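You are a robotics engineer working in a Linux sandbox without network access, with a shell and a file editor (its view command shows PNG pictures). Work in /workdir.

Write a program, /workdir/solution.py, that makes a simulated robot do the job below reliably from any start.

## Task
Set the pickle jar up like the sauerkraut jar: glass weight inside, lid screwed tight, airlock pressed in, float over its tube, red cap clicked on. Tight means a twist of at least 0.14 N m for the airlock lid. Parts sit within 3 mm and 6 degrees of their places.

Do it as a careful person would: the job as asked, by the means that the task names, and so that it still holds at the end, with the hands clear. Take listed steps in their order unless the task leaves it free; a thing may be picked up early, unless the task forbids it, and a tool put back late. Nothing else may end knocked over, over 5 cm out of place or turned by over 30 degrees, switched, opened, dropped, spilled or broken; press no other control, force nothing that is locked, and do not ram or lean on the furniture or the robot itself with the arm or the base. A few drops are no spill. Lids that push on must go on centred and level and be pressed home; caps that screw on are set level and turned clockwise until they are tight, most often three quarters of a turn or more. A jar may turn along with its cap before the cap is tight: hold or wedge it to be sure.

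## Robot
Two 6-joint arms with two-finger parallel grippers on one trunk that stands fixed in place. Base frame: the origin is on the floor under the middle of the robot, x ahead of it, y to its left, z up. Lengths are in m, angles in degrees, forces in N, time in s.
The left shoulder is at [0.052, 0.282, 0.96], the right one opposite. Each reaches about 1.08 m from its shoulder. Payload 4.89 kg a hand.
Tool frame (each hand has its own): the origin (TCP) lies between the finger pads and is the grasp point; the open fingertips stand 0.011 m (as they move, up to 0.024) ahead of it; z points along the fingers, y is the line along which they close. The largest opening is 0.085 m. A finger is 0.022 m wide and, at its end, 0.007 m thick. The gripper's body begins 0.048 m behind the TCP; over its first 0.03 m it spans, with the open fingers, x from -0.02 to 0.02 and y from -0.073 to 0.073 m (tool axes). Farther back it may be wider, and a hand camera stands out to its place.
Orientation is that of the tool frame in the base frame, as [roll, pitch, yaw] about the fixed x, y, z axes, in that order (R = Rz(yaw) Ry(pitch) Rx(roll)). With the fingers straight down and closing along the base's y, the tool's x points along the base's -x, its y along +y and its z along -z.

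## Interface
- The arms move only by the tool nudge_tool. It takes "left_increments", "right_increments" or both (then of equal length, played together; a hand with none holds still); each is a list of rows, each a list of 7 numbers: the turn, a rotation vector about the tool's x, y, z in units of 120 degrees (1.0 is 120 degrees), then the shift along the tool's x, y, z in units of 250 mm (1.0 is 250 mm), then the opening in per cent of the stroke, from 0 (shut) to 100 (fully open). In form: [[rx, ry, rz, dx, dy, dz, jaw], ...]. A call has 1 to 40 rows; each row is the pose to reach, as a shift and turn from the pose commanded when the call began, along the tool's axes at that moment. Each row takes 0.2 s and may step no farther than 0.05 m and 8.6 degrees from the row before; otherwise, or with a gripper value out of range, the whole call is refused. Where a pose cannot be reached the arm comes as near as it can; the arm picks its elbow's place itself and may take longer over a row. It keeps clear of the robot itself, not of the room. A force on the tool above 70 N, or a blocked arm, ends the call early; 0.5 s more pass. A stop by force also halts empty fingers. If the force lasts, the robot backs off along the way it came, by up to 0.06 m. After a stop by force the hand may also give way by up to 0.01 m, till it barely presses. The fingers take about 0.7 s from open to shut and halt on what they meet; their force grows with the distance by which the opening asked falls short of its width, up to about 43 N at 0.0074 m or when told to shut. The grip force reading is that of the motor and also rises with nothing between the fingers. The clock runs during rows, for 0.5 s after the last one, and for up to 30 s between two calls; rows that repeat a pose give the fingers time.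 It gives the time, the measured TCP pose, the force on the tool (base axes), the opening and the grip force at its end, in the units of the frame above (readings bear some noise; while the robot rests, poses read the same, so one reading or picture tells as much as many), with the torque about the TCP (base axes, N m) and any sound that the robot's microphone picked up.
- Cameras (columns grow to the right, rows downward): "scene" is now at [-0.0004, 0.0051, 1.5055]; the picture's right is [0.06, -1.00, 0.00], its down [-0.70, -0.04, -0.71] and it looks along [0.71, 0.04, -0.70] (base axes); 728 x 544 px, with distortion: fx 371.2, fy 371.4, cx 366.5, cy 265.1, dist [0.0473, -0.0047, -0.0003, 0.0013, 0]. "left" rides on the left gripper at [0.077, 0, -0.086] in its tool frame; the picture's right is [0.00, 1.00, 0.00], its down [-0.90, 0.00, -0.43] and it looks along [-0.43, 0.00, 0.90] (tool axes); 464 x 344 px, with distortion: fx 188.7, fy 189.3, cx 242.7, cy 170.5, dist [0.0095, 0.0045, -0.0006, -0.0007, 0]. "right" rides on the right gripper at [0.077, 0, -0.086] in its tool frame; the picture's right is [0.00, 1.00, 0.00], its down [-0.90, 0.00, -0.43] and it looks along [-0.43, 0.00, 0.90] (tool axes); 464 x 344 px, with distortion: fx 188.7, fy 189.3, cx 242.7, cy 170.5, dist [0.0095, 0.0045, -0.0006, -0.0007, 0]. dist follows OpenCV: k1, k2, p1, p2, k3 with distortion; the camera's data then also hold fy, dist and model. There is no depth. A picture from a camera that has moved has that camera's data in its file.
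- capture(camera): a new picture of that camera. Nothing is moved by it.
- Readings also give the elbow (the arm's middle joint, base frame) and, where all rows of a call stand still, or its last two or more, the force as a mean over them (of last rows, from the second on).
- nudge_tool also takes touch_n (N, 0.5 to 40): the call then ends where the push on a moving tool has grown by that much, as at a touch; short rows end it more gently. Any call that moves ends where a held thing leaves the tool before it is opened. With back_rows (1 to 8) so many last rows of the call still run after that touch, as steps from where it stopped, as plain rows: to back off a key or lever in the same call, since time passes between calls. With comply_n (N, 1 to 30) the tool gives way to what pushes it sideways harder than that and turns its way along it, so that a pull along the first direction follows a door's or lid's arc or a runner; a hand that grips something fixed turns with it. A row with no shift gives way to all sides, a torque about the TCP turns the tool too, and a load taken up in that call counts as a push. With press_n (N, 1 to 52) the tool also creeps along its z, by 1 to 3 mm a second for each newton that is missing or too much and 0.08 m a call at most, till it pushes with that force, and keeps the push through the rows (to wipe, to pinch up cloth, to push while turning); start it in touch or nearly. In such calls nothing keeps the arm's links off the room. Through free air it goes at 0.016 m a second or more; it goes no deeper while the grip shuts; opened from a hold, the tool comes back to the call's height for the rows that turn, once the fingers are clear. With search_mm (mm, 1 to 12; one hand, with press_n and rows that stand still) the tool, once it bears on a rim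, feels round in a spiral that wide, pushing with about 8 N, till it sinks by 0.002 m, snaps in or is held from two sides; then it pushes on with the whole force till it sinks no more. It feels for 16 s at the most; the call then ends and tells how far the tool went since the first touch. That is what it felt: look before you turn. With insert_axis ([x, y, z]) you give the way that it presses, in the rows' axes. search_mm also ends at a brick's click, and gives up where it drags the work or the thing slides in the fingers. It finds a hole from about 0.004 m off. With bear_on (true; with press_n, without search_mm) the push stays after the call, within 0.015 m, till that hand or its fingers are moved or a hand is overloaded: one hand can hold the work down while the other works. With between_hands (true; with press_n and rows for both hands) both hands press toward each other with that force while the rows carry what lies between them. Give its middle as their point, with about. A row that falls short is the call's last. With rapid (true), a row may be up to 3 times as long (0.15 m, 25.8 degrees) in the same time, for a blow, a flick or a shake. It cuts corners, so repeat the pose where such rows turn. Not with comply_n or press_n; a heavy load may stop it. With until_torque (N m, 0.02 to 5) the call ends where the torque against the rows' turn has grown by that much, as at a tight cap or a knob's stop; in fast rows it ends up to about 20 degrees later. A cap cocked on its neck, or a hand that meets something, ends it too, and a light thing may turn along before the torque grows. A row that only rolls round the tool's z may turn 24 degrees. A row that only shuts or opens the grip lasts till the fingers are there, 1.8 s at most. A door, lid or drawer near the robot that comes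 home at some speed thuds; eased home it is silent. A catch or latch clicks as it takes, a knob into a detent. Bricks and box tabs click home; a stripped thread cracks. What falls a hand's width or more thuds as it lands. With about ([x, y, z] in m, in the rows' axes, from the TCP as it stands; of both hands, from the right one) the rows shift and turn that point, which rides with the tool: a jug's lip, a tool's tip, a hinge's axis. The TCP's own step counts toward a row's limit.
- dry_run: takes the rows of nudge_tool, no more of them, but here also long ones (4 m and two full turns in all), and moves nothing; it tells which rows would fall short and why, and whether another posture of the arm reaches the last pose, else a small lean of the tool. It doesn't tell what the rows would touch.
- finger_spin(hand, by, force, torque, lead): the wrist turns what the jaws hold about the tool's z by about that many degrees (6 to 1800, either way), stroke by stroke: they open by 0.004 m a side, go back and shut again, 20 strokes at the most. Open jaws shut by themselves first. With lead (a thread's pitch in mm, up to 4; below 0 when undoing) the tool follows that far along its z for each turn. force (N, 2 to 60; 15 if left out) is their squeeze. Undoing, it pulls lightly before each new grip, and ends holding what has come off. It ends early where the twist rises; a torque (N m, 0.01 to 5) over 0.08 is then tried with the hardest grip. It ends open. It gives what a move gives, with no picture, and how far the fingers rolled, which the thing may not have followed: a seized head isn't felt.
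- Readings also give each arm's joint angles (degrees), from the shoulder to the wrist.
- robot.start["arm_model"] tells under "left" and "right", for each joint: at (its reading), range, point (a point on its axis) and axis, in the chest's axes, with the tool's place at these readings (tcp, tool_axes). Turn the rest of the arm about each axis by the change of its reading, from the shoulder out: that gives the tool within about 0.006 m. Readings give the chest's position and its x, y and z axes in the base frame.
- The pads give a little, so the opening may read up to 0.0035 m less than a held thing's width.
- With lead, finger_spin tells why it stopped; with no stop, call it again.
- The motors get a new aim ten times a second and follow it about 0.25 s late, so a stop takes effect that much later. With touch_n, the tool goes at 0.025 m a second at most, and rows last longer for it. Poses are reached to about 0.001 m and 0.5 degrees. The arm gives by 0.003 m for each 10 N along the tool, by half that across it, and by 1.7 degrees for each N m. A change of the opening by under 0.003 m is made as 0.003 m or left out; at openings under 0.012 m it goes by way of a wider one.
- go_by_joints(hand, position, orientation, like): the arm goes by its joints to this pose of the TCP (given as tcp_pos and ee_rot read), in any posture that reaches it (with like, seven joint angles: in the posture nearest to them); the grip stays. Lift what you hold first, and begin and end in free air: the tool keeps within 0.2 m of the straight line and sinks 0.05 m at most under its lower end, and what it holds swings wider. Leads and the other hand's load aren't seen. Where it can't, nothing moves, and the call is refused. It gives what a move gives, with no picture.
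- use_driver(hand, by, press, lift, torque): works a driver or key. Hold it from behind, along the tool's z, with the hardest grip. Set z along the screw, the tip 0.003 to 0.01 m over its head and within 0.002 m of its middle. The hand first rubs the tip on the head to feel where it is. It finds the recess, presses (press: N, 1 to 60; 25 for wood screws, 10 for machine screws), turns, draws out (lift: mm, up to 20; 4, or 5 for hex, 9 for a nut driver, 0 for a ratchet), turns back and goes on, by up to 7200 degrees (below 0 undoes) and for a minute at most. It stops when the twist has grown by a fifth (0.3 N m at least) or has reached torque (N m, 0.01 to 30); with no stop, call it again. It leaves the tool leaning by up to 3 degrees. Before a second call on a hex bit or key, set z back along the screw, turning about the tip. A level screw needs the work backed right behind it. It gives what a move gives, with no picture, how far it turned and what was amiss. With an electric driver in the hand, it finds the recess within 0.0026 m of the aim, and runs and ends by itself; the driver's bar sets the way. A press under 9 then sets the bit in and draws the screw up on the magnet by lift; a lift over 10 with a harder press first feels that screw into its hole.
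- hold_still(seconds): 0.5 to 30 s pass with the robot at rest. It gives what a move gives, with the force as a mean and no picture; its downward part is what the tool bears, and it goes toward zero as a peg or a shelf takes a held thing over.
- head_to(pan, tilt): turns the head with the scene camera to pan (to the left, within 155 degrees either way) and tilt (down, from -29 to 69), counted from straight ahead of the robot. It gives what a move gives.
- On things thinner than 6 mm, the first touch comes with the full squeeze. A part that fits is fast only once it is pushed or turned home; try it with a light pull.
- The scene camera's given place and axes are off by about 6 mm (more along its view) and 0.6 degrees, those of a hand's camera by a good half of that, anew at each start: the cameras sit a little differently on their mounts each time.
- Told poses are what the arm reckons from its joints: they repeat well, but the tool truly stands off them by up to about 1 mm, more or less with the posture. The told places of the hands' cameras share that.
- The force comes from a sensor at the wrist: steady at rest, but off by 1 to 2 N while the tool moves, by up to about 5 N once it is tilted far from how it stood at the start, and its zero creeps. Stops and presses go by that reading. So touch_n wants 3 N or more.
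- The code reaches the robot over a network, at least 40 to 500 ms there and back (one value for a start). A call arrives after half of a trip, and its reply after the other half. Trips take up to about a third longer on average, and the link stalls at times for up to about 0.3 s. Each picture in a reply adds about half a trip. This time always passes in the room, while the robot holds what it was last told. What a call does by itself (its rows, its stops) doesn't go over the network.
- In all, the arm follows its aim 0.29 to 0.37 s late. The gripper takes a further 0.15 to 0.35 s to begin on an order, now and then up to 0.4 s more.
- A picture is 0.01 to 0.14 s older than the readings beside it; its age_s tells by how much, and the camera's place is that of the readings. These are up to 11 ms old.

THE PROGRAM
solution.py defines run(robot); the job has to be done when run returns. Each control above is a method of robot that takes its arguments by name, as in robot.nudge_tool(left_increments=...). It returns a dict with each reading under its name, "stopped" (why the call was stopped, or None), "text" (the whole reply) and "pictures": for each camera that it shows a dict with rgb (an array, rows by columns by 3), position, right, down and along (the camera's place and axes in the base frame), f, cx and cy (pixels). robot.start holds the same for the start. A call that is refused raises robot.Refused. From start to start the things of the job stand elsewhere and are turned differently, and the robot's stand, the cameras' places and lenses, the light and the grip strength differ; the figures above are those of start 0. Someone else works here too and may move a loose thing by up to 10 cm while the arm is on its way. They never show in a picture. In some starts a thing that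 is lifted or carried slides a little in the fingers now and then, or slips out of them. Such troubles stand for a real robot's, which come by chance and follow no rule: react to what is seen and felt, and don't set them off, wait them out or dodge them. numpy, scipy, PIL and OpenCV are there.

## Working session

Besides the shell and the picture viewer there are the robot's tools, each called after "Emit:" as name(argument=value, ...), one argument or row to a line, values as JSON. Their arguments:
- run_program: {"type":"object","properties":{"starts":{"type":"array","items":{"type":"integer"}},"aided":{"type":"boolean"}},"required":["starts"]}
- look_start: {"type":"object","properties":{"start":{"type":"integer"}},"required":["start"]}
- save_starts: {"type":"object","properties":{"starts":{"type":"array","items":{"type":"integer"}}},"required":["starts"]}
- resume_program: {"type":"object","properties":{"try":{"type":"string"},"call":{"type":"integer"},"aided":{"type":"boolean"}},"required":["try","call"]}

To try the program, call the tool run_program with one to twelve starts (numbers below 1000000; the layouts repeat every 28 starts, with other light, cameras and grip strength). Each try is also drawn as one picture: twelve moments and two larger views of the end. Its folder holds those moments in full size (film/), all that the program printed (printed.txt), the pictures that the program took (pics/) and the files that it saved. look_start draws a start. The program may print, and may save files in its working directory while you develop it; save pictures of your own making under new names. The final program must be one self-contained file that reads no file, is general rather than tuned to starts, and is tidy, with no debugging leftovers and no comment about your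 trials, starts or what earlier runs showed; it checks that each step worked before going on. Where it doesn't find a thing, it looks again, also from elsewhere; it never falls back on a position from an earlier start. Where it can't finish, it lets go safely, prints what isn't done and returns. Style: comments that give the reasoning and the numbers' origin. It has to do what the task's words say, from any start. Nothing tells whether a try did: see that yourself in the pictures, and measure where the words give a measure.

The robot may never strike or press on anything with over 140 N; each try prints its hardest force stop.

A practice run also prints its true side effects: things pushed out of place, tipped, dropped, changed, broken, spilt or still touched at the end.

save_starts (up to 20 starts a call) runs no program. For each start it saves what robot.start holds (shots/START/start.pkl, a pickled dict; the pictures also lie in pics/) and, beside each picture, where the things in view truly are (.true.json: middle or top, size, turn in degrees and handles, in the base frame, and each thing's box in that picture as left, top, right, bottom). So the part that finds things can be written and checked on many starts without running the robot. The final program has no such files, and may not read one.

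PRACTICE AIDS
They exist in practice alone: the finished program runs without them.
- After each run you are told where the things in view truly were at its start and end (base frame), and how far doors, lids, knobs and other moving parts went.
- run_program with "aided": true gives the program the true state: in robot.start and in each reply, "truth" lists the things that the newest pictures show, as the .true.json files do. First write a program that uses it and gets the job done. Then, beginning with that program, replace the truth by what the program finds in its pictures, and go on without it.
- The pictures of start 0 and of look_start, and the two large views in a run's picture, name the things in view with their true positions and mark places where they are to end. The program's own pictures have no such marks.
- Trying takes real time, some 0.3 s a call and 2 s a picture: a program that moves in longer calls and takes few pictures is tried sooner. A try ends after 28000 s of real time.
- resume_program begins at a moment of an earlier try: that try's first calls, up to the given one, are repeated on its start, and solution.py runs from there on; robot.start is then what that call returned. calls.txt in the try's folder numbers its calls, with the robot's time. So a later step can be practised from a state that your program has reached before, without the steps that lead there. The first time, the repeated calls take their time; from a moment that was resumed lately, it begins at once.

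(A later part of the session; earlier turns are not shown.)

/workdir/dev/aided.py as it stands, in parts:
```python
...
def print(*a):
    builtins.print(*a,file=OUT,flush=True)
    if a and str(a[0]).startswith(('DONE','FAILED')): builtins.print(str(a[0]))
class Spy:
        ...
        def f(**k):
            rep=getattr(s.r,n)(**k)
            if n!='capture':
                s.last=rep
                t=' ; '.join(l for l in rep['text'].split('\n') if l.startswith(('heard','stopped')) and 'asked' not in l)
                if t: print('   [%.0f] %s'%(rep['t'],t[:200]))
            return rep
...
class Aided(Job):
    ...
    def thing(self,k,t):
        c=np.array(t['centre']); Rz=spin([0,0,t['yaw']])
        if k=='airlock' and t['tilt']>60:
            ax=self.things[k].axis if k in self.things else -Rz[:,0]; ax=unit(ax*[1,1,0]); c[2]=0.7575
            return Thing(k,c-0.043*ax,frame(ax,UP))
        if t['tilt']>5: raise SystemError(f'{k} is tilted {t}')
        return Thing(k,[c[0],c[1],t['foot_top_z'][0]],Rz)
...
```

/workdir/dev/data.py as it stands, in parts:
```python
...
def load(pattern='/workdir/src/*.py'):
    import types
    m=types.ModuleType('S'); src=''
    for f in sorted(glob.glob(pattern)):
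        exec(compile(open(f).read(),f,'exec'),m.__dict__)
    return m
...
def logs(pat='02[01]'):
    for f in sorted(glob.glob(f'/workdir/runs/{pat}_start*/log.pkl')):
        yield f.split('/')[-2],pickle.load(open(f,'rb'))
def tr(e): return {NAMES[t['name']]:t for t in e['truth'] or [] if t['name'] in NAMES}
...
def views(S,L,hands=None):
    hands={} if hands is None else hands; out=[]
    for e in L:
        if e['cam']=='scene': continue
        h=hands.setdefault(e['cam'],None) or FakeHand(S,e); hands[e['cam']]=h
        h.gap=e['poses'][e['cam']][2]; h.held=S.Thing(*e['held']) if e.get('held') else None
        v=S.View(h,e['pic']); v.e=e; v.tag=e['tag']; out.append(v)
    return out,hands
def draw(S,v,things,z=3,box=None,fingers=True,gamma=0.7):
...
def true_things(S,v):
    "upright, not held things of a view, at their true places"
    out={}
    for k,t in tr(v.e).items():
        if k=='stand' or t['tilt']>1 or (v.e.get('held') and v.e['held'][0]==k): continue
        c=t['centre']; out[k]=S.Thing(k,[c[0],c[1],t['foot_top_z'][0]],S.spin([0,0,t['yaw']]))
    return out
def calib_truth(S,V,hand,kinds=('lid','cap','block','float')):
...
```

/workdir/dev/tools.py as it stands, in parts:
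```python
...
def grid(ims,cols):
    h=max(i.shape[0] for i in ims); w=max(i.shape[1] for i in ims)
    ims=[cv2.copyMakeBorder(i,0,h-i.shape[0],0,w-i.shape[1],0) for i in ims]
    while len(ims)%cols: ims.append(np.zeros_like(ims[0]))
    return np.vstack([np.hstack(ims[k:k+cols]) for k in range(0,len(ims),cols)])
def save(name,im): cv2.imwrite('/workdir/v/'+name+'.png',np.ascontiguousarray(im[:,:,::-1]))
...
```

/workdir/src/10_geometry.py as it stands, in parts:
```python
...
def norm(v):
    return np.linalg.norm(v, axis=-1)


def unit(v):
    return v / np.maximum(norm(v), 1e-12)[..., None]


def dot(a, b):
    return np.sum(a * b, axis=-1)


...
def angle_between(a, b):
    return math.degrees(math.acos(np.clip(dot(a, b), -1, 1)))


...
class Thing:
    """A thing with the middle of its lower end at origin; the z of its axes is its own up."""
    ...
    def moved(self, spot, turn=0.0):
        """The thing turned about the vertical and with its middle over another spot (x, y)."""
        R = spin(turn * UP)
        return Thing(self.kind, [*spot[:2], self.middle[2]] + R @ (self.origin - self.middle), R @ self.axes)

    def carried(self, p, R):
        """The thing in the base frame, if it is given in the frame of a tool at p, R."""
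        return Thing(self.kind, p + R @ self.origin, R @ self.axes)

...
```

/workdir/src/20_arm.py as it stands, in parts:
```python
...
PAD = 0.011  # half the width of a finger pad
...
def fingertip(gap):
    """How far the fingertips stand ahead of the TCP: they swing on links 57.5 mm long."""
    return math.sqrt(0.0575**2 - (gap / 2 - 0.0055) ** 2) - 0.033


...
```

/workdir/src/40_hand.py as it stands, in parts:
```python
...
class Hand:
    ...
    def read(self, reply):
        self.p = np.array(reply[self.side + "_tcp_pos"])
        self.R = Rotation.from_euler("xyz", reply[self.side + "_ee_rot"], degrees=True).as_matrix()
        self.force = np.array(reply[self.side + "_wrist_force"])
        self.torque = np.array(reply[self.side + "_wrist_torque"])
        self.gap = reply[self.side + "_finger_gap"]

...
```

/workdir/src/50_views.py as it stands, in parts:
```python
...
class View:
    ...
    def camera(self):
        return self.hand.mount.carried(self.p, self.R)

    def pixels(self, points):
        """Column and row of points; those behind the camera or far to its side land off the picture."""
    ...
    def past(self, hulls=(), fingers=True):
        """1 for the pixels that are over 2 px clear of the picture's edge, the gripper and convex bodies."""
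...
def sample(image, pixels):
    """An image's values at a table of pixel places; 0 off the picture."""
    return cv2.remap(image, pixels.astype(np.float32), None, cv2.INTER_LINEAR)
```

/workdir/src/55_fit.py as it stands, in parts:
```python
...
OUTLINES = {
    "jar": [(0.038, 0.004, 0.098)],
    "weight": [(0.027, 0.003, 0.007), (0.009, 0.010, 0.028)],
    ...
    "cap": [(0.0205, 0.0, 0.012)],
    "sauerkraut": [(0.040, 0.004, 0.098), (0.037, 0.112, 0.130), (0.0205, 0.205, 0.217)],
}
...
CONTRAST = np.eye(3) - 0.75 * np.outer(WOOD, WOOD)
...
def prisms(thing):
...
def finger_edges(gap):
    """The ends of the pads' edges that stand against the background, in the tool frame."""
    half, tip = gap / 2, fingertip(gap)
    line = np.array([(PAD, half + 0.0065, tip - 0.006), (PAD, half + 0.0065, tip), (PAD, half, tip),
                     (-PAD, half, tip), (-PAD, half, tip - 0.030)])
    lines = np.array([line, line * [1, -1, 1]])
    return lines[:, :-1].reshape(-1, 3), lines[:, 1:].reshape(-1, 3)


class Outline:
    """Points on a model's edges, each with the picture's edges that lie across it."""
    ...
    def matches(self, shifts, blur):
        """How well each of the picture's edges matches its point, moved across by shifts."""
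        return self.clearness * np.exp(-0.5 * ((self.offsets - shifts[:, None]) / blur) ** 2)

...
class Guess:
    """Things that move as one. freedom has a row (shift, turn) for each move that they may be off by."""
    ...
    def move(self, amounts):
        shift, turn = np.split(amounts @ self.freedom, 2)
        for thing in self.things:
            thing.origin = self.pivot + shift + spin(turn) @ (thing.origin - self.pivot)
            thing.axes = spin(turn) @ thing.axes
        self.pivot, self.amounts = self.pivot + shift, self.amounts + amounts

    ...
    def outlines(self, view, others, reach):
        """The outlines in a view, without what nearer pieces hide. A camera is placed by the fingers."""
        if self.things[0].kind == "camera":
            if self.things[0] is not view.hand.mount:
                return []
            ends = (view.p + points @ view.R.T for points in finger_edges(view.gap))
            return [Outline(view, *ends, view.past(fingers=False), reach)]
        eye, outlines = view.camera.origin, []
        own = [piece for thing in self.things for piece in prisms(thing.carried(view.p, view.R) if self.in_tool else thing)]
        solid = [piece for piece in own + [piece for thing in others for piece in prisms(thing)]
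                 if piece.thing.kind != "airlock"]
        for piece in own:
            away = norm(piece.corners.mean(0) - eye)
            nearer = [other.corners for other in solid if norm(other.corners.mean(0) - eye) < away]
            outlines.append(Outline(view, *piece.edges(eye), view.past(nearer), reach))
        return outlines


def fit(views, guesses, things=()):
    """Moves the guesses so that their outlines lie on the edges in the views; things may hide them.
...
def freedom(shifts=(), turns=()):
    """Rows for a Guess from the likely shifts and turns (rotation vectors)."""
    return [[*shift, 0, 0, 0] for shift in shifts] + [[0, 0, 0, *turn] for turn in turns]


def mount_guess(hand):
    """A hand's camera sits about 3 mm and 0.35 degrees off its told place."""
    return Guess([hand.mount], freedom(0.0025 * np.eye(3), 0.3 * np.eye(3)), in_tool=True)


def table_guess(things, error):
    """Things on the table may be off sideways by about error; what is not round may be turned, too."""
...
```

```bash
cd /workdir && python3 - <<'E'
s=open('src/55_fit.py').read()
a=s.index("    half, tip = gap / 2, fingertip(gap)\n    line"); b=s.index("    lines = np.array([line")
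s=s[:a]+'''    half, tip, x = gap / 2 + 0.00015, fingertip(gap) - 0.0003, 0.0092  # as calibrated pictures show them
    line = np.array([(x, half + 0.0063, tip - 0.006), (x, half + 0.0063, tip), (x, half, tip),
                     (-x, half, tip), (-x, half, tip - 0.030)])
'''+s[b:]
open('src/55_fit.py','w').write(s)
E
cat > dev/t_rims.py <<'E'
import sys,time; sys.path.insert(0,'/workdir/dev')
from data import *
S=load(); M=pickle.load(open('/tmp/mounts.pkl','rb'))
# mean edge strength over (r,z) for near and far halves, at true places
acc={}
rs=np.arange(0.002,0.046,0.00025); t=np.radians(np.arange(-75,76,10))
for name,L in logs():
    V,H=views(S,L)
    for side,h in H.items():
        if (name,side) not in M or M[name,side][2]<15: continue
        h.mount.origin,h.mount.axes=M[name,side][:2]
        for v in V:
            if v.hand is not h: continue
            T=true_things(S,v); held=[S.Thing(*v.e['held']).carried(v.p,v.R)] if v.e.get('held') else []
            free=v.past([p.corners for q in held for p in S.prisms(q)])
            gx=cv2.Sobel(v.rgb,-1,1,0)/8@S.CONTRAST.astype(np.float32); gy=cv2.Sobel(v.rgb,-1,0,1)/8@S.CONTRAST.astype(np.float32); lum=cv2.blur(v.rgb.mean(2),(11,11))+40
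            for k,th in T.items():
                if k not in ('jar','weight','lid','cap','float','airlock') or S.norm(th.middle-v.camera.origin)>0.3: continue
                if k=='jar' and 'lid' in T and T['lid'].origin[2]>0.8: continue
                if k in('weight','float') and th.origin[2]>0.8: continue
                if k=='jar' and 'weight' in T and T['weight'].origin[2]>0.8: k='jar+w'
                zs=np.arange(-0.004,th.length+0.005,0.00025 if th.length<0.05 else 0.0005)
                w=S.unit((v.camera.origin-th.origin)*[1,1,0]); s=np.cross(S.UP,w)
                for half,sg in (('near',1),('far',-1)):
                    rad=sg*np.cos(t)[:,None]*w+np.sin(t)[:,None]*s; tan=np.cross(S.UP,rad)
                    P=th.origin+(rs[None,:,None,None]*rad+zs[:,None,None,None]*S.UP).reshape(len(zs),-1,3)
                    uv=v.pixels(P); al=S.unit(v.pixels(P+1e-5*np.tile(tan,(len(rs),1)))-uv)
                    e=S.norm(S.sample(gx,uv)*al[...,1:]-S.sample(gy,uv)*al[...,:1])/(S.sample(lum,uv)+1); f=S.sample(free,uv)
                    e=e/(e+0.06); a=acc.setdefault((k,half),[0,0]); a[0]=a[0]+(e*f).reshape(len(zs),len(rs),-1).sum(2); a[1]=a[1]+f.reshape(len(zs),len(rs),-1).sum(2)
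ims=[]
import scipy.ndimage as nd
for k in ('lid','cap','weight','float','airlock','jar','jar+w'):
    col=[]
    for half in ('near','far'):
        a=acc[k,half][0]/(acc[k,half][1]+1); dz=0.25 if k in('lid','cap','weight','float') else .5
        pk=np.argwhere((a==nd.maximum_filter(a,9))&(a>0.25)); pk=sorted(pk,key=lambda p:-a[tuple(p)])[:6]
        print(k,half,[(float(round(rs[j]*1e3,2)),float(-4+i*dz),float(round(a[i,j],2))) for i,j in pk])
        im=cv2.applyColorMap(np.clip(a[::-1]*400,0,255).astype(np.uint8),cv2.COLORMAP_JET)[...,::-1]; im=cv2.resize(im,None,fx=1.5,fy=1.5*dz/.25*(1 if dz<.3 else .6))
        col.append(cv2.copyMakeBorder(im,0,500-im.shape[0],0,4,0))
    ims.append(np.vstack(col))
save('a',np.hstack(ims))
E
python3 dev/t_rims.py
```

```text
lid near [(8.75, 32.75, 0.63), (37.0, 18.0, 0.57), (37.0, 1.25, 0.48), (12.75, 31.75, 0.38), (2.0, 20.0, 0.35), (5.75, 34.75, 0.33)]
lid far [(8.75, 33.75, 0.59), (36.75, 18.25, 0.59), (2.0, 21.75, 0.35), (2.0, 15.75, 0.34)]
cap near [(20.5, 12.25, 0.57), (20.0, 0.25, 0.5)]
cap far [(20.25, 12.25, 0.57)]
weight near [(8.5, 11.75, 0.48), (26.25, 1.0, 0.47), (26.5, 10.0, 0.46), (7.75, 26.25, 0.45)]
weight far [(25.5, 10.75, 0.51), (7.75, 28.0, 0.44), (10.0, 10.75, 0.37), (5.75, 16.25, 0.32), (30.75, -4.0, 0.3), (24.25, 0.25, 0.3)]
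float near [(11.25, 0.5, 0.48), (11.5, 46.75, 0.47)]
float far [(11.25, 47.0, 0.5), (13.0, 17.0, 0.26), (13.0, 22.0, 0.26), (13.0, 27.0, 0.25), (13.25, 34.0, 0.25), (13.0, 29.5, 0.25)]
airlock near [(37.5, 2.0, 0.66), (9.5, 20.0, 0.49), (12.5, 69.0, 0.39), (2.0, 8.0, 0.39), (17.25, 59.5, 0.38), (17.25, 85.0, 0.38)]
airlock far [(37.0, 1.5, 0.51), (2.0, 2.0, 0.38), (19.75, 35.0, 0.33), (12.25, 67.0, 0.32), (11.0, 11.5, 0.31), (19.5, 54.5, 0.3)]
jar near [(37.75, 94.5, 0.45), (39.5, 101.0, 0.43), (33.5, 126.5, 0.38), (41.25, 11.0, 0.34), (37.75, 8.0, 0.34), (40.75, 5.0, 0.33)]
jar far [(39.5, 103.5, 0.39), (33.5, 100.0, 0.37), (45.75, 80.0, 0.34), (42.25, 86.0, 0.33), (28.75, 129.0, 0.3), (7.75, 88.5, 0.26)]
jar+w near [(26.0, 104.0, 0.5), (9.0, 107.0, 0.48), (37.75, 95.0, 0.44), (33.5, 126.5, 0.43), (7.75, 120.5, 0.42), (41.0, 9.5, 0.34)]
jar+w far [(25.0, 106.5, 0.52), (33.5, 99.5, 0.43), (38.5, 105.5, 0.38), (45.0, 86.5, 0.38), (45.75, 79.5, 0.37), (40.25, 101.0, 0.37)]
```

View /workdir/v/a.png

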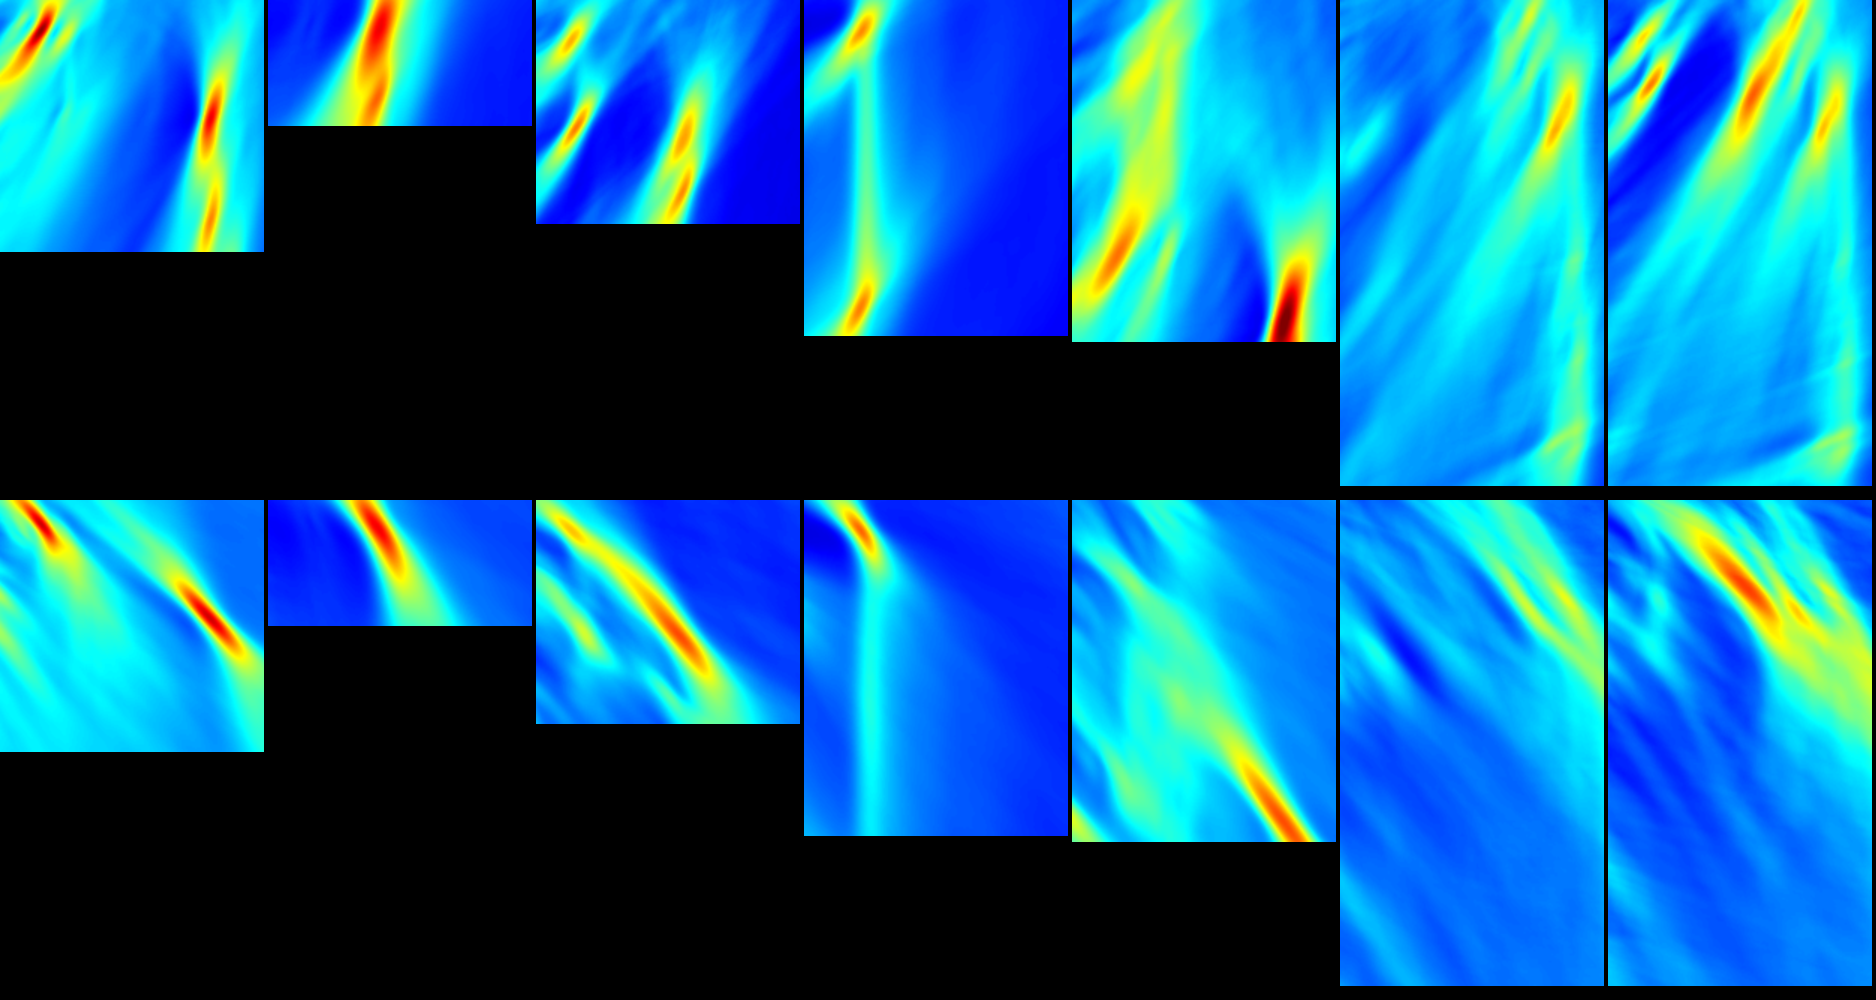

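```bash
cd /workdir && python3 - <<'E'
s=open('src/55_fit.py').read()
a=s.index('    "jar": [(0.038'); b=s.index('    "sauerkraut": [(0.040')
s=s[:a]+'''    "jar": [(0.038, 0.007, 0.0945), (0.0335, 0.1255, 0.1265)],
    "weight": [(0.0262, 0.001, 0.0102), (0.0083, 0.0115, 0.0275)],
    "lid": [(0.037, 0.0008, 0.018), (0.0127, 0.018, 0.032), (0.0088, 0.0325, 0.0333)],
    "airlock": [(0.0173, 0.017, 0.0855), (0.0045, 0.0, 0.017)],
    "float": [(0.0114, 0.0005, 0.047)],
    "cap": [(0.0203, 0.0003, 0.0122)],
'''+s[b:]
s=s.replace('if piece.thing.kind != "airlock"]','if piece.thing.kind not in ("airlock", "jar")]')
open('src/55_fit.py','w').write(s)
E
cat > dev/t_close.py <<'E'
import sys,time; sys.path.insert(0,'/workdir/dev')
from data import *
S=load(); rng=np.random.default_rng(1); res={}; bad=[]; D=[]
M=pickle.load(open('/tmp/mounts.pkl','rb'))
for name,L in logs():
    V,H=views(S,L)
    for side,h in H.items():
        W=[v for v in V if v.hand is h]
        E=[v for v in W if not v.e['held']]
        if len(E)<4: continue
        g=S.mount_guess(h); S.fit(E[:4],[g])
        if (name,side) in M and M[name,side][2]>=15:
            o,A=M[name,side][:2]; rv=S.Rotation.from_matrix(h.mount.axes@A.T).as_rotvec(degrees=True)
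            tcp=np.array([0,0,0.01]); D.append([*((h.mount.origin+h.mount.axes@A.T@(tcp-o)-tcp)*1e3),*rv])
            if len(sys.argv)>1: h.mount.origin,h.mount.axes=o,A
        for v in W:
            a,k=(v.tag.split()+[''])[:2]; T=true_things(S,v)
            held=[S.Thing(*v.e['held']).carried(v.p,v.R)] if v.e.get('held') else []
            if a in('at','before') and k in T and T[k].origin[2]<0.75: ks=[k]
            elif a in('at','before') and k=='lid' and 'lid' in T: ks=['lid']; k='lid on jar'
            elif a in('high','over'): ks=[q for q in {'weight':['jar'],'lid':['jar'],'airlock':['lid'],'float':['lid','airlock'],'cap':['lid','airlock']}[k] if q in T]
            else: continue
            if not ks: continue
            true=T[ks[0]].origin.copy(); d=np.r_[rng.normal(size=2)*0.003,0]
            for q in ks: T[q].origin+=d
            g=S.table_guess([T[q] for q in ks],0.004); S.fit([v],[g],[t for q,t in T.items() if q not in ks]+held)
            err=(T[ks[0]].origin-true)*1e3; w=S.unit((true-v.camera.origin)*[1,1,0]); err=np.array([err@w,err@np.cross(S.UP,w)])
            res.setdefault(a+' '+k,[]).append([*err,g.seen,g.support])
            if S.norm(err)>2: bad.append((name,v.tag,err.round(1),draw(S,v,[T[q] for q in ks],3,(v.pixels(T[ks[0]].middle),380,380))))
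D=np.array(D); print('mount vs truth-calibrated',D.mean(0).round(2),D.std(0).round(2))
for k,r in sorted(res.items()):
    r=np.array(r); print('%-18s n=%3d'%(k,len(r)),'mean',r.mean(0).round(2),'sd',r[:,:2].std(0).round(2),'max',S.norm(r[:,:2]).max().round(1),'min',r[:,2:].min(0).round(2))
print([b[:3] for b in bad])
if bad: save('a',grid([b[3] for b in bad[:15]],5))
E
python3 dev/t_close.py; python3 dev/t_close.py t | cut -c1-150 | head -30
```

```text
mount vs truth-calibrated [ 1.23 -0.11 -0.52  0.04 -0.27  0.05] [0.51 0.5  0.5  0.14 0.17 0.2 ]
at cap             n= 15 mean [-0.88  0.14 74.09  0.75] sd [0.94 1.2 ] max 4.3 min [68.75  0.64]
at float           n= 14 mean [-0.93 -0.27 61.91  0.73] sd [0.65 0.4 ] max 2.2 min [50.54  0.67]
at lid             n= 17 mean [ -0.94  -0.14 229.43   0.74] sd [0.65 0.47] max 2.2 min [126.92   0.68]
at lid on jar      n= 98 mean [ -0.81  -0.02 252.55   0.74] sd [0.78 0.75] max 2.6 min [237.77   0.63]
at weight          n= 16 mean [ -0.99  -0.03 118.18   0.65] sd [0.68 0.4 ] max 2.7 min [106.19   0.58]
before cap         n= 13 mean [-0.81 -0.14 87.62  0.65] sd [0.9  0.44] max 2.6 min [54.04  0.52]
before float       n= 14 mean [-0.87 -0.22 85.19  0.73] sd [0.75 0.3 ] max 2.5 min [74.73  0.65]
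before lid         n= 16 mean [ -0.99   0.   296.81   0.62] sd [0.66 0.54] max 2.5 min [232.54   0.56]
before lid on jar  n= 98 mean [ -0.66  -0.01 311.17   0.65] sd [1.81 0.93] max 16.6 min [235.16   0.25]
before weight      n= 16 mean [ -1.05  -0.23 138.23   0.63] sd [0.78 0.47] max 3.2 min [127.73   0.54]
high airlock       n= 16 mean [ -1.13  -0.03 155.75   0.67] sd [0.96 0.63] max 3.8 min [48.69  0.45]
high cap           n= 13 mean [ -0.78  -0.35 172.74   0.58] sd [0.58 0.75] max 2.5 min [125.91   0.43]
high float         n= 13 mean [ -0.8   -0.13 180.41   0.62] sd [0.66 0.41] max 2.0 min [124.43   0.52]
high lid           n= 16 mean [ -0.67  -0.14 187.79   0.54] sd [0.62 0.63] max 2.3 min [148.29   0.42]
high weight        n= 16 mean [ -0.51  -0.07 197.26   0.52] sd [0.7 0.6] max 2.2 min [69.01  0.4 ]
over airlock       n= 16 mean [ -1.56  -0.12 218.81   0.59] sd [1.41 0.67] max 4.2 min [95.04  0.4 ]
over cap           n= 13 mean [ -1.09  -0.23 206.16   0.6 ] sd [0.52 0.63] max 2.1 min [161.53   0.44]
over float         n= 13 mean [ -0.95  -0.12 208.47   0.61] sd [0.52 0.37] max 1.8 min [142.1    0.51]
over lid           n= 16 mean [ -0.82   0.01 183.56   0.52] sd [0.62 0.61] max 2.3 min [139.     0.41]
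over weight        n= 16 mean [ -0.92  -0.2  203.08   0.5 ] sd [0.94 0.63] max 4.2 min [48.35  0.39]
[('020_start13', 'at lid', array([-2.2,  0.3])), ('020_start13', 'at lid', array([-2.2, -0.2])), ('020_start13', 'at lid', array([-2.1, -0.5])), ('020_start13', 'at lid', array([-2.1,  0.2])), ('020_start13', 'high airlock', array([-2., -1.])), ('020_start13', 'over airlock', array([-2.2, -0.9])), ('020_start13', 'over airlock', array([-2.7, -0.7])), ('020_start20', 'before lid', array([15.5, -5.7])), ('020_start20', 'before lid', array([-0.8,  1.9])), ('020_start22', 'over airlock', array([-3.8, -1. ])), ('020_start22', 'high airlock', array([-2.1,  0. ])), ('020_start22', 'over airlock', array([-2.5, -0.6])), ('020_start22', 'at lid', array([-1.7, -1. ])), ('020_start22', 'before lid', array([-1.7, -1.1])), ('020_start22', 'at lid', array([-1.7, -1.6])), ('020_start22', 'before lid', array([-1.8, -1.2])), ('020_start22', 'high cap', array([-0.3, -2.5])), ('020_start22', 'over cap', array([-0.6, -2.1])), ('020_start7', 'before lid', array([-2.1,  0.2])), ('020_start7', 'before lid', array([-2.1, -0.1])), ('020_start7', 'at lid', array([-1.7, -1.1])), ('021_start1', 'at lid', array([-2.1,  0.4])), ('021_start1', 'before lid', array([-2.3,  0.8])), ('021_start1', 'over lid', array([-2.3,  0.3])), ('021_start1', 'high airlock', array([-3.7,  1.1])), ('021_start1', 'over airlock', array([-4.1,  0.9])), ('021_start1', 'at float', array([-2.2,  0.5])), ('021_start1', 'before float', array([-2.5,  0.2])), ('021_start1', 'at cap', array([-2.5,  0.4])), ('021_start1', 'before cap', array([-2.6,  0.5])), ('021_start14', 'at cap', array([-1. ,  4.2])), ('021_start18', 'over weight', array([-4. , -1.4])), ('021_start18', 'over airlock', array([-3.4, -0.6])), ('021_start2', 'at weight',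 array([-2.6, -0.4])), ('021_start2', 'before weight', array([-3.1, -0.5])), ('021_start2', 'high weight', array([-2.1,  0.6])), ('021_start2', 'over weight', array([-2.1,  0.5])), ('021_start2', 'at lid', array([-2.2,  0.4])), ('021_start2', 'before lid', array([-2.1,  0.2])), ('021_start2', 'high lid', array([-2.1,  0.7])), ('021_start2', 'over lid', array([-1.9,  0.8])), ('021_start2', 'at lid', array([-2.2, -0.7])), ('021_start2', 'before lid', array([-2. , -0.6])), ('021_start2', 'at float', array([-2.2,  0.1])), ('021_start2', 'before float', array([-2.1,  0.2])), ('021_start2', 'high float', array([-2. , -0.2])), ('021_start2', 'at cap', array([-2.3,  0. ])), ('021_start2', 'before cap', array([-2.2, -0. ])), ('021_start20', 'over airlock', array([-2. ,  0.3])), ('021_start23', 'before lid', array([-2.1,  0.3])), ('021_start24', 'at lid', array([-2.2, -1.4])), ('021_start24', 'before lid', array([-2.1, -1.5])), ('021_start24', 'at lid', array([-1.6, -1.2])), ('021_start4', 'at lid', array([-1.6, -1.6])), ('021_start4', 'before lid', array([-1.7, -1.8])), ('021_start4', 'at lid', array([-1.5, -1.4])), ('021_start9', 'at lid', array([-2.2, -0.2])), ('021_start9', 'at lid', array([-2.2, -0.2]))]
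mount vs truth-calibrated [ 1.23 -0.11 -0.52  0.04 -0.27  0.05] [0.51 0.5  0.5  0.14 0.17 0.2 ]
at cap             n= 15 mean [-0.04  0.46 74.    0.75] sd [0.68 1.13] max 4.6 min [69.08  0.64]
at float           n= 14 mean [ 0.03 -0.08 62.01  0.73] sd [0.56 0.41] max 1.7 min [50.75  0.69]
at lid             n= 17 mean [ -0.11  -0.12 228.93   0.72] sd [0.77 0.8 ] max 3.6 min [123.15   0.26]
at lid on jar      n= 98 mean [ -0.08  -0.08 252.85   0.74] sd [0.62 0.53] max 2.6 min [235.67   0.66]
at weight          n= 16 mean [ -0.24  -0.03 118.33   0.65] sd [0.45 0.61] max 1.6 min [106.4    0.57]
before cap         n= 13 mean [ 0.4   0.11 88.74  0.65] sd [0.91 0.39] max 2.1 min [60.25  0.5 ]
before float       n= 14 mean [ 0.18 -0.03 85.55  0.73] sd [0.78 0.31] max 1.9 min [75.06  0.65]
before lid         n= 16 mean [  0.24   0.12 298.55   0.65] sd [0.64 0.5 ] max 2.0 min [233.37   0.55]
before lid on jar  n= 98 mean [  0.03  -0.02 313.84   0.67] sd [0.61 0.56] max 2.6 min [269.69   0.56]
before weight      n= 16 mean [ -0.09  -0.2  137.91   0.64] sd [0.49 0.53] max 1.6 min [127.71   0.54]
high airlock       n= 16 mean [  0.14   0.12 157.07   0.67] sd [0.8  0.44] max 2.5 min [48.16  0.47]
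high cap           n= 13 mean [ -0.06  -0.04 170.26   0.59] sd [0.57 0.48] max 1.3 min [123.99   0.44]
high float         n= 13 mean [ -0.3    0.05 180.52   0.62] sd [0.44 0.27] max 1.1 min [122.32   0.52]
high lid           n= 16 mean [  0.2    0.04 184.93   0.54] sd [0.59 0.52] max 1.4 min [144.81   0.43]
high weight        n= 16 mean [  0.14  -0.09 194.66   0.52] sd [0.47 0.65] max 1.5 min [66.47  0.4 ]
over airlock       n= 16 mean [  0.14   0.21 217.72   0.65] sd [0.81 0.37] max 2.9 min [99.23  0.41]
over cap           n= 13 mean [ -0.2    0.05 201.88   0.6 ] sd [0.53 0.46] max 1.4 min [158.54   0.45]
over float         n= 13 mean [ -0.21   0.09 207.85   0.61] sd [0.41 0.33] max 1.1 min [141.21   0.52]
over lid           n= 16 mean [  0.24   0.21 177.44   0.53] sd [0.64 0.52] max 1.6 min [121.06   0.43]
over weight        n= 16 mean [ -0.07  -0.22 201.34   0.5 ] sd [1.11 0.72] max 4.3 min [47.36  0.38]
[('020_start22', 'before cap', array([2.1, 0.1])), ('021_start1', 'before lid', array([-1.5,  1.3])), ('021_start1', 'high airlock', array([-2.5,  0.2
```

```bash
cd /workdir && cat > /tmp/a.py <<'E'
import sys,time; sys.path.insert(0,'dev')
from data import *
S=load(); M={}
def edges(gap,q):
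    half,tip=gap/2+q[0],S.fingertip(gap)+q[1]; xn,xf,th=q[2:5]
    line=np.array([(xn,half+th,tip-0.006),(xn,half+th,tip),(xn,half,tip),(xf,half,tip),(xf,half,tip-0.030)])
    lines=np.array([line,line*[1,-1,1]]); return lines[:,:-1].reshape(-1,3),lines[:,1:].reshape(-1,3)
VV=[]
for name,L in logs():
    V,H=views(S,L)
    for side,h in H.items():
        W=[v for v in V if v.hand is h]
        if len(W)<15: continue
        S.fit([v for v in W if not v.e['held']][:4],[S.mount_guess(h)]); calib_truth(S,V,h); calib_truth(S,V,h,('lid','cap','block','float','weight'))
        M[name,side]=(h.mount.origin,h.mount.axes,len(W)); E=[v for v in W if not v.e['held'] and v.gap>0.02]
        VV+=[v for v in E if v.gap<0.08]+[v for v in E if v.gap>=0.08][:4]
pickle.dump(M,open('/tmp/mounts.pkl','wb'))
q=np.array([0.00015,-0.0003,0.0092,-0.0092,0.0063])
for it in range(4):
    N=np.diag(1/np.array([1,1,3,3,1])**2)*1e6; p=np.zeros(5); rs=[]
    for v in VV:
        def out(q): return S.Outline(v,*(v.p+a@v.R.T for a in edges(v.gap,q)),v.past(fingers=False),4)
        o=out(q); J=[]
        for d in np.eye(5)*1e-8:
            o2=out(q+d)
            if len(o2.points)!=len(o.points): break
            J.append(S.dot(o2.points-o.points,o.gradients)/1e-8)
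        else:
            J=np.array(J).T; s=o.matches(np.zeros(len(J)),1.5); s*=(o.weights/(s.sum(1)+.25))[:,None]; N=N+J.T@(J*s.sum(1)[:,None]); p=p+J.T@(s*o.offsets).sum(1)
    q=q+np.linalg.solve(N,p); print((q*1e3).round(2))
E
python3 /tmp/a.py
```

```text
[  0.15  -0.1    8.72 -10.55   7.22]
[  0.14  -0.12   8.67 -10.88   7.56]
[  0.14  -0.15   8.68 -10.95   7.65]
[  0.14  -0.16   8.68 -10.97   7.67]
```

```bash
cd /workdir && python3 - <<'E'
s=open('src/55_fit.py').read()
a=s.index("    half, tip, x = gap / 2 + 0.00015"); b=s.index("    lines = np.array([line")
s=s[:a]+'''    half, tip = gap / 2 + 0.00015, fingertip(gap) - 0.00015  # the sizes that calibrated pictures show
    line = np.array([(0.0087, half + 0.0076, tip - 0.006), (0.0087, half + 0.0076, tip), (0.0087, half, tip),
                     (-PAD, half, tip), (-PAD, half, tip - 0.030)])
'''+s[b:]
open('src/55_fit.py','w').write(s)
E
python3 dev/t_close.py
```

```text
mount vs truth-calibrated [-0.11 -0.07  0.24  0.06  0.01  0.03] [0.52 0.49 0.46 0.16 0.17 0.19]
at cap             n= 15 mean [ 0.01  0.18 74.13  0.75] sd [0.83 1.19] max 4.3 min [68.93  0.64]
at float           n= 14 mean [-0.08 -0.29 62.08  0.72] sd [0.63 0.4 ] max 1.2 min [50.79  0.68]
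at lid             n= 17 mean [ -0.17  -0.2  229.56   0.71] sd [1.19 0.54] max 4.7 min [126.12   0.27]
at lid on jar      n= 98 mean [  0.01  -0.02 254.34   0.72] sd [0.86 0.77] max 4.8 min [239.83   0.35]
at weight          n= 16 mean [ -0.16  -0.04 118.54   0.65] sd [0.54 0.43] max 1.4 min [106.4    0.57]
before cap         n= 13 mean [ 0.18 -0.14 89.25  0.64] sd [0.92 0.44] max 1.8 min [59.65  0.48]
before float       n= 14 mean [-0.01 -0.22 85.62  0.71] sd [0.74 0.3 ] max 1.4 min [75.38  0.63]
before lid         n= 16 mean [  0.15   0.   300.     0.63] sd [0.66 0.54] max 1.4 min [231.47   0.49]
before lid on jar  n= 98 mean [  0.29   0.   315.11   0.65] sd [1.82 0.92] max 17.4 min [242.29   0.25]
before weight      n= 16 mean [ -0.06  -0.18 138.01   0.64] sd [0.61 0.4 ] max 1.5 min [127.39   0.53]
high airlock       n= 16 mean [  0.44   0.01 155.9    0.67] sd [0.82 0.62] max 1.8 min [47.7   0.44]
high cap           n= 13 mean [ -0.07  -0.35 170.27   0.59] sd [0.55 0.71] max 2.5 min [120.21   0.44]
high float         n= 13 mean [ -0.28  -0.17 180.31   0.62] sd [0.61 0.38] max 1.6 min [121.7    0.53]
high lid           n= 16 mean [  0.3   -0.14 185.09   0.54] sd [0.63 0.62] max 1.7 min [145.51   0.42]
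high weight        n= 16 mean [  0.26  -0.09 194.98   0.52] sd [0.61 0.63] max 1.5 min [66.49  0.39]
over airlock       n= 16 mean [  0.34   0.07 218.23   0.65] sd [0.82 0.58] max 2.0 min [101.35   0.4 ]
over cap           n= 13 mean [ -0.2   -0.24 203.17   0.6 ] sd [0.47 0.61] max 2.1 min [158.89   0.45]
over float         n= 13 mean [ -0.23  -0.14 208.84   0.61] sd [0.46 0.36] max 1.0 min [140.72   0.52]
over lid           n= 16 mean [  0.3    0.02 176.93   0.53] sd [0.6  0.61] max 1.4 min [127.15   0.42]
over weight        n= 16 mean [  0.04  -0.21 201.75   0.51] sd [1.06 0.64] max 3.9 min [47.36  0.39]
[('020_start15', 'at lid', array([-4.8,  0.2])), ('020_start20', 'before lid', array([16.6, -5.3])), ('020_start22', 'high cap', array([ 0.7, -2.4])), ('020_start22', 'over cap', array([ 0.6, -2. ])), ('020_start7', 'before lid', array([1.9, 1.4])), ('021_start1', 'over airlock', array([-1.8,  1. ])), ('021_start14', 'at cap', array([-0.3,  4.2])), ('021_start18', 'over weight', array([-3.7, -1.3])), ('021_start2', 'at lid', array([-4.5, -1.4]))]
```

View /workdir/v/a.png

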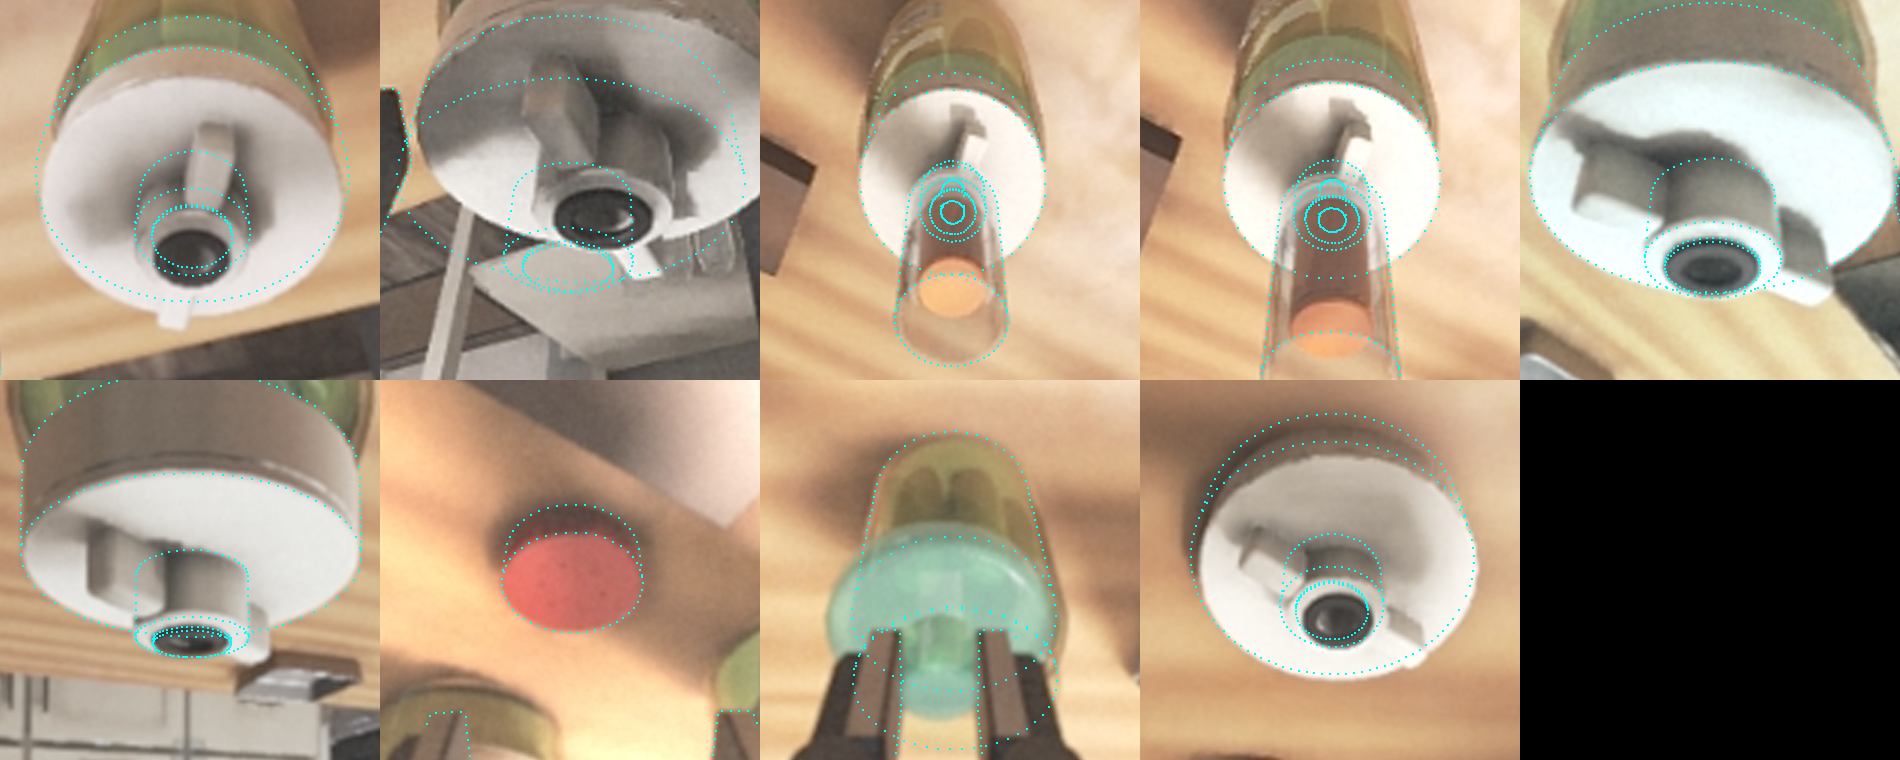

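```bash
cd /workdir && cat >> src/55_fit.py <<'E'
def grip_guess(held, error):
    """A held part may have slid along the pads by about error and have pivoted between them."""
    guess = Guess([held], freedom([(error, 0, 0), (0, 0.0003, 0), (0, 0, error)], [(0, 1200 * error, 0)]), in_tool=True)
    return guess


E
cat > dev/t_held.py <<'E'
import sys,time; sys.path.insert(0,'/workdir/dev')
from data import *
S=load(); rng=np.random.default_rng(1); res={}; bad=[]
for name,L in logs():
    V,H=views(S,L)
    for side,h in H.items():
        W=[v for v in V if v.hand is h]
        E=[v for v in W if not v.e['held']]
        if len(E)<2: continue
        g=S.mount_guess(h); S.fit(E[:4],[g])
        for v in W:
            a,k=(v.tag.split()+[''])[:2]; T=true_things(S,v)
            if k not in tr(v.e): continue
            t=tr(v.e)[k]
            if a in ('at','before') and k=='airlock':
                th=S.Thing(k,*v.e['things'][k]); th=th.moved(t['centre']); true=th.middle; hd=th.heading
                th=th.moved(true+np.r_[rng.normal(size=2)*0.002,0],rng.normal()*3); g=S.table_guess([th],0.004); S.fit([v],[g],T.values())
                d=(th.middle-true)*1e3; err=np.array([d@th.axis,d@np.cross(S.UP,th.axis),0,(th.heading-hd+180)%360-180]); show=th
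            elif v.e['held']:
                th=S.Thing(*v.e['held']); S.grip_guess(th,0.001).move(rng.normal(size=4))
                g=S.grip_guess(th,0.002); S.fit([v],[g]); show=th.carried(v.p,v.R)
                d=(show.middle-t['centre'])*1e3; w=np.cross(v.R[:,1],S.UP); tilt=S.angle_between(show.axis,S.UP)
                err=np.array([d@w,d@v.R[:,1],d[2],tilt-t['tilt']])
            else: continue
            res.setdefault(k+' '+a,[]).append([*err,g.seen,g.support])
            if S.norm(err[:3])>2.2 or abs(err[3])>3: bad.append((name,v.tag,err.round(1).tolist(),round(float(g.support),2),draw(S,v,[show],3,(v.pixels(show.middle),380,380))))
for k,r in sorted(res.items()):
    r=np.array(r); print('%-15s n=%2d'%(k,len(r)),'mean',r.mean(0).round(2),'sd',r[:,:4].std(0).round(2),'min',r[:,4:].min(0).round(2))
print(len(bad),[b[:4] for b in bad[:20]])
if bad: save('a',grid([b[4] for b in bad[:20]],5))
E
python3 dev/t_held.py
```

```text
airlock at      n=34 mean [  0.64   0.09   0.    -1.09 132.28   0.38] sd [1.05 1.31 0.   2.31] min [101.64   0.25]
airlock before  n=24 mean [  0.9    0.01   0.    -0.42 164.5    0.43] sd [1.71 0.88 0.   0.97] min [92.69  0.2 ]
airlock held    n=24 mean [  1.13  -0.08  -1.54   0.45 119.98   0.41] sd [1.13 1.01 1.57 1.58] min [65.26  0.26]
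airlock high    n=18 mean [ 0.81 -0.26  0.56  1.63 98.7   0.41] sd [1.91 0.67 1.64 1.8 ] min [68.55  0.24]
airlock over    n=18 mean [ 1.06 -0.42  0.44  1.2  98.71  0.41] sd [2.18 0.85 2.28 1.63] min [56.22  0.2 ]
cap held        n=13 mean [-0.01 -0.04 -0.18  1.08 62.9   0.77] sd [0.99 0.48 0.98 0.49] min [58.68  0.61]
cap high        n=13 mean [ 0.51 -0.38 -0.62  1.06 62.79  0.82] sd [0.61 0.48 0.91 0.68] min [59.38  0.75]
cap over        n=13 mean [ 0.57 -0.28 -0.61  0.8  63.    0.81] sd [0.54 0.56 0.72 0.7 ] min [57.96  0.74]
float held      n=14 mean [ 0.89 -0.33 -1.39  0.74 54.53  0.8 ] sd [0.53 0.33 0.79 0.47] min [45.3   0.71]
float high      n=13 mean [ 1.29 -0.31 -1.66  1.12 53.74  0.78] sd [0.78 0.21 0.75 0.47] min [45.25  0.73]
float over      n=13 mean [ 1.31 -0.14 -1.41  0.75 54.05  0.81] sd [0.86 0.43 0.64 0.88] min [44.64  0.74]
lid held        n=17 mean [  0.23  -0.1   -0.78   0.29 264.69   0.67] sd [0.47 0.55 0.52 0.32] min [197.56   0.59]
lid high        n=17 mean [  0.15  -0.18  -0.57   0.17 264.7    0.66] sd [0.57 0.53 0.53 0.36] min [200.47   0.59]
lid over        n=17 mean [  0.37  -0.07  -0.74   0.24 264.69   0.66] sd [0.56 0.57 0.43 0.29] min [197.99   0.58]
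weight held     n=17 mean [  0.39  -0.07  -0.31   2.09 107.89   0.63] sd [0.58 0.39 0.56 0.85] min [102.5    0.54]
weight high     n=18 mean [  0.36  -0.19  -0.11   2.58 108.23   0.61] sd [0.9  0.43 0.87 1.26] min [102.11   0.42]
weight over     n=18 mean [  0.39  -0.28  -0.13   2.79 108.44   0.57] sd [0.66 0.38 0.36 1.7 ] min [102.11   0.42]
97 [('020_start13', 'high float', [2.3, -0.4, -2.8, 1.3], 0.85), ('020_start13', 'over float', [2.0, -0.4, -2.7, 1.6], 0.85), ('020_start13', 'at airlock', [1.6, 1.3, 0.0, -3.5], 0.31), ('020_start13', 'before airlock', [3.1, 1.5, 0.0, 0.8], 0.43), ('020_start13', 'held airlock', [1.8, 2.4, -3.5, 0.7], 0.34), ('020_start13', 'high airlock', [0.8, -1.2, 1.8, 1.6], 0.4), ('020_start13', 'over airlock', [2.2, -1.2, 1.0, 0.5], 0.37), ('020_start13', 'high airlock', [1.9, -1.1, 1.0, 1.6], 0.35), ('020_start13', 'over airlock', [3.9, -1.8, 0.5, 2.6], 0.32), ('020_start15', 'over weight', [0.7, -0.6, -0.5, 4.5], 0.54), ('020_start15', 'held airlock', [-1.4, -0.6, -6.6, 4.9], 0.48), ('020_start15', 'high airlock', [3.2, -0.6, 1.0, 2.6], 0.4), ('020_start15', 'over airlock', [3.0, -0.9, 1.2, 2.7], 0.36), ('020_start15', 'high airlock', [4.2, -0.0, 3.0, 5.7], 0.38), ('020_start15', 'over airlock', [3.6, -1.3, 1.4, 1.4], 0.35), ('020_start15', 'over float', [1.3, -0.5, -2.3, 0.0], 0.81), ('020_start15', 'held cap', [1.4, 0.0, -2.2, 1.1], 0.73), ('020_start15', 'high cap', [0.1, 0.1, -2.4, 0.7], 0.79), ('020_start22', 'high weight', [0.1, -0.3, 0.3, 3.6], 0.67), ('020_start22', 'over weight', [-0.5, -0.2, 0.0, 4.3], 0.58)]
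```

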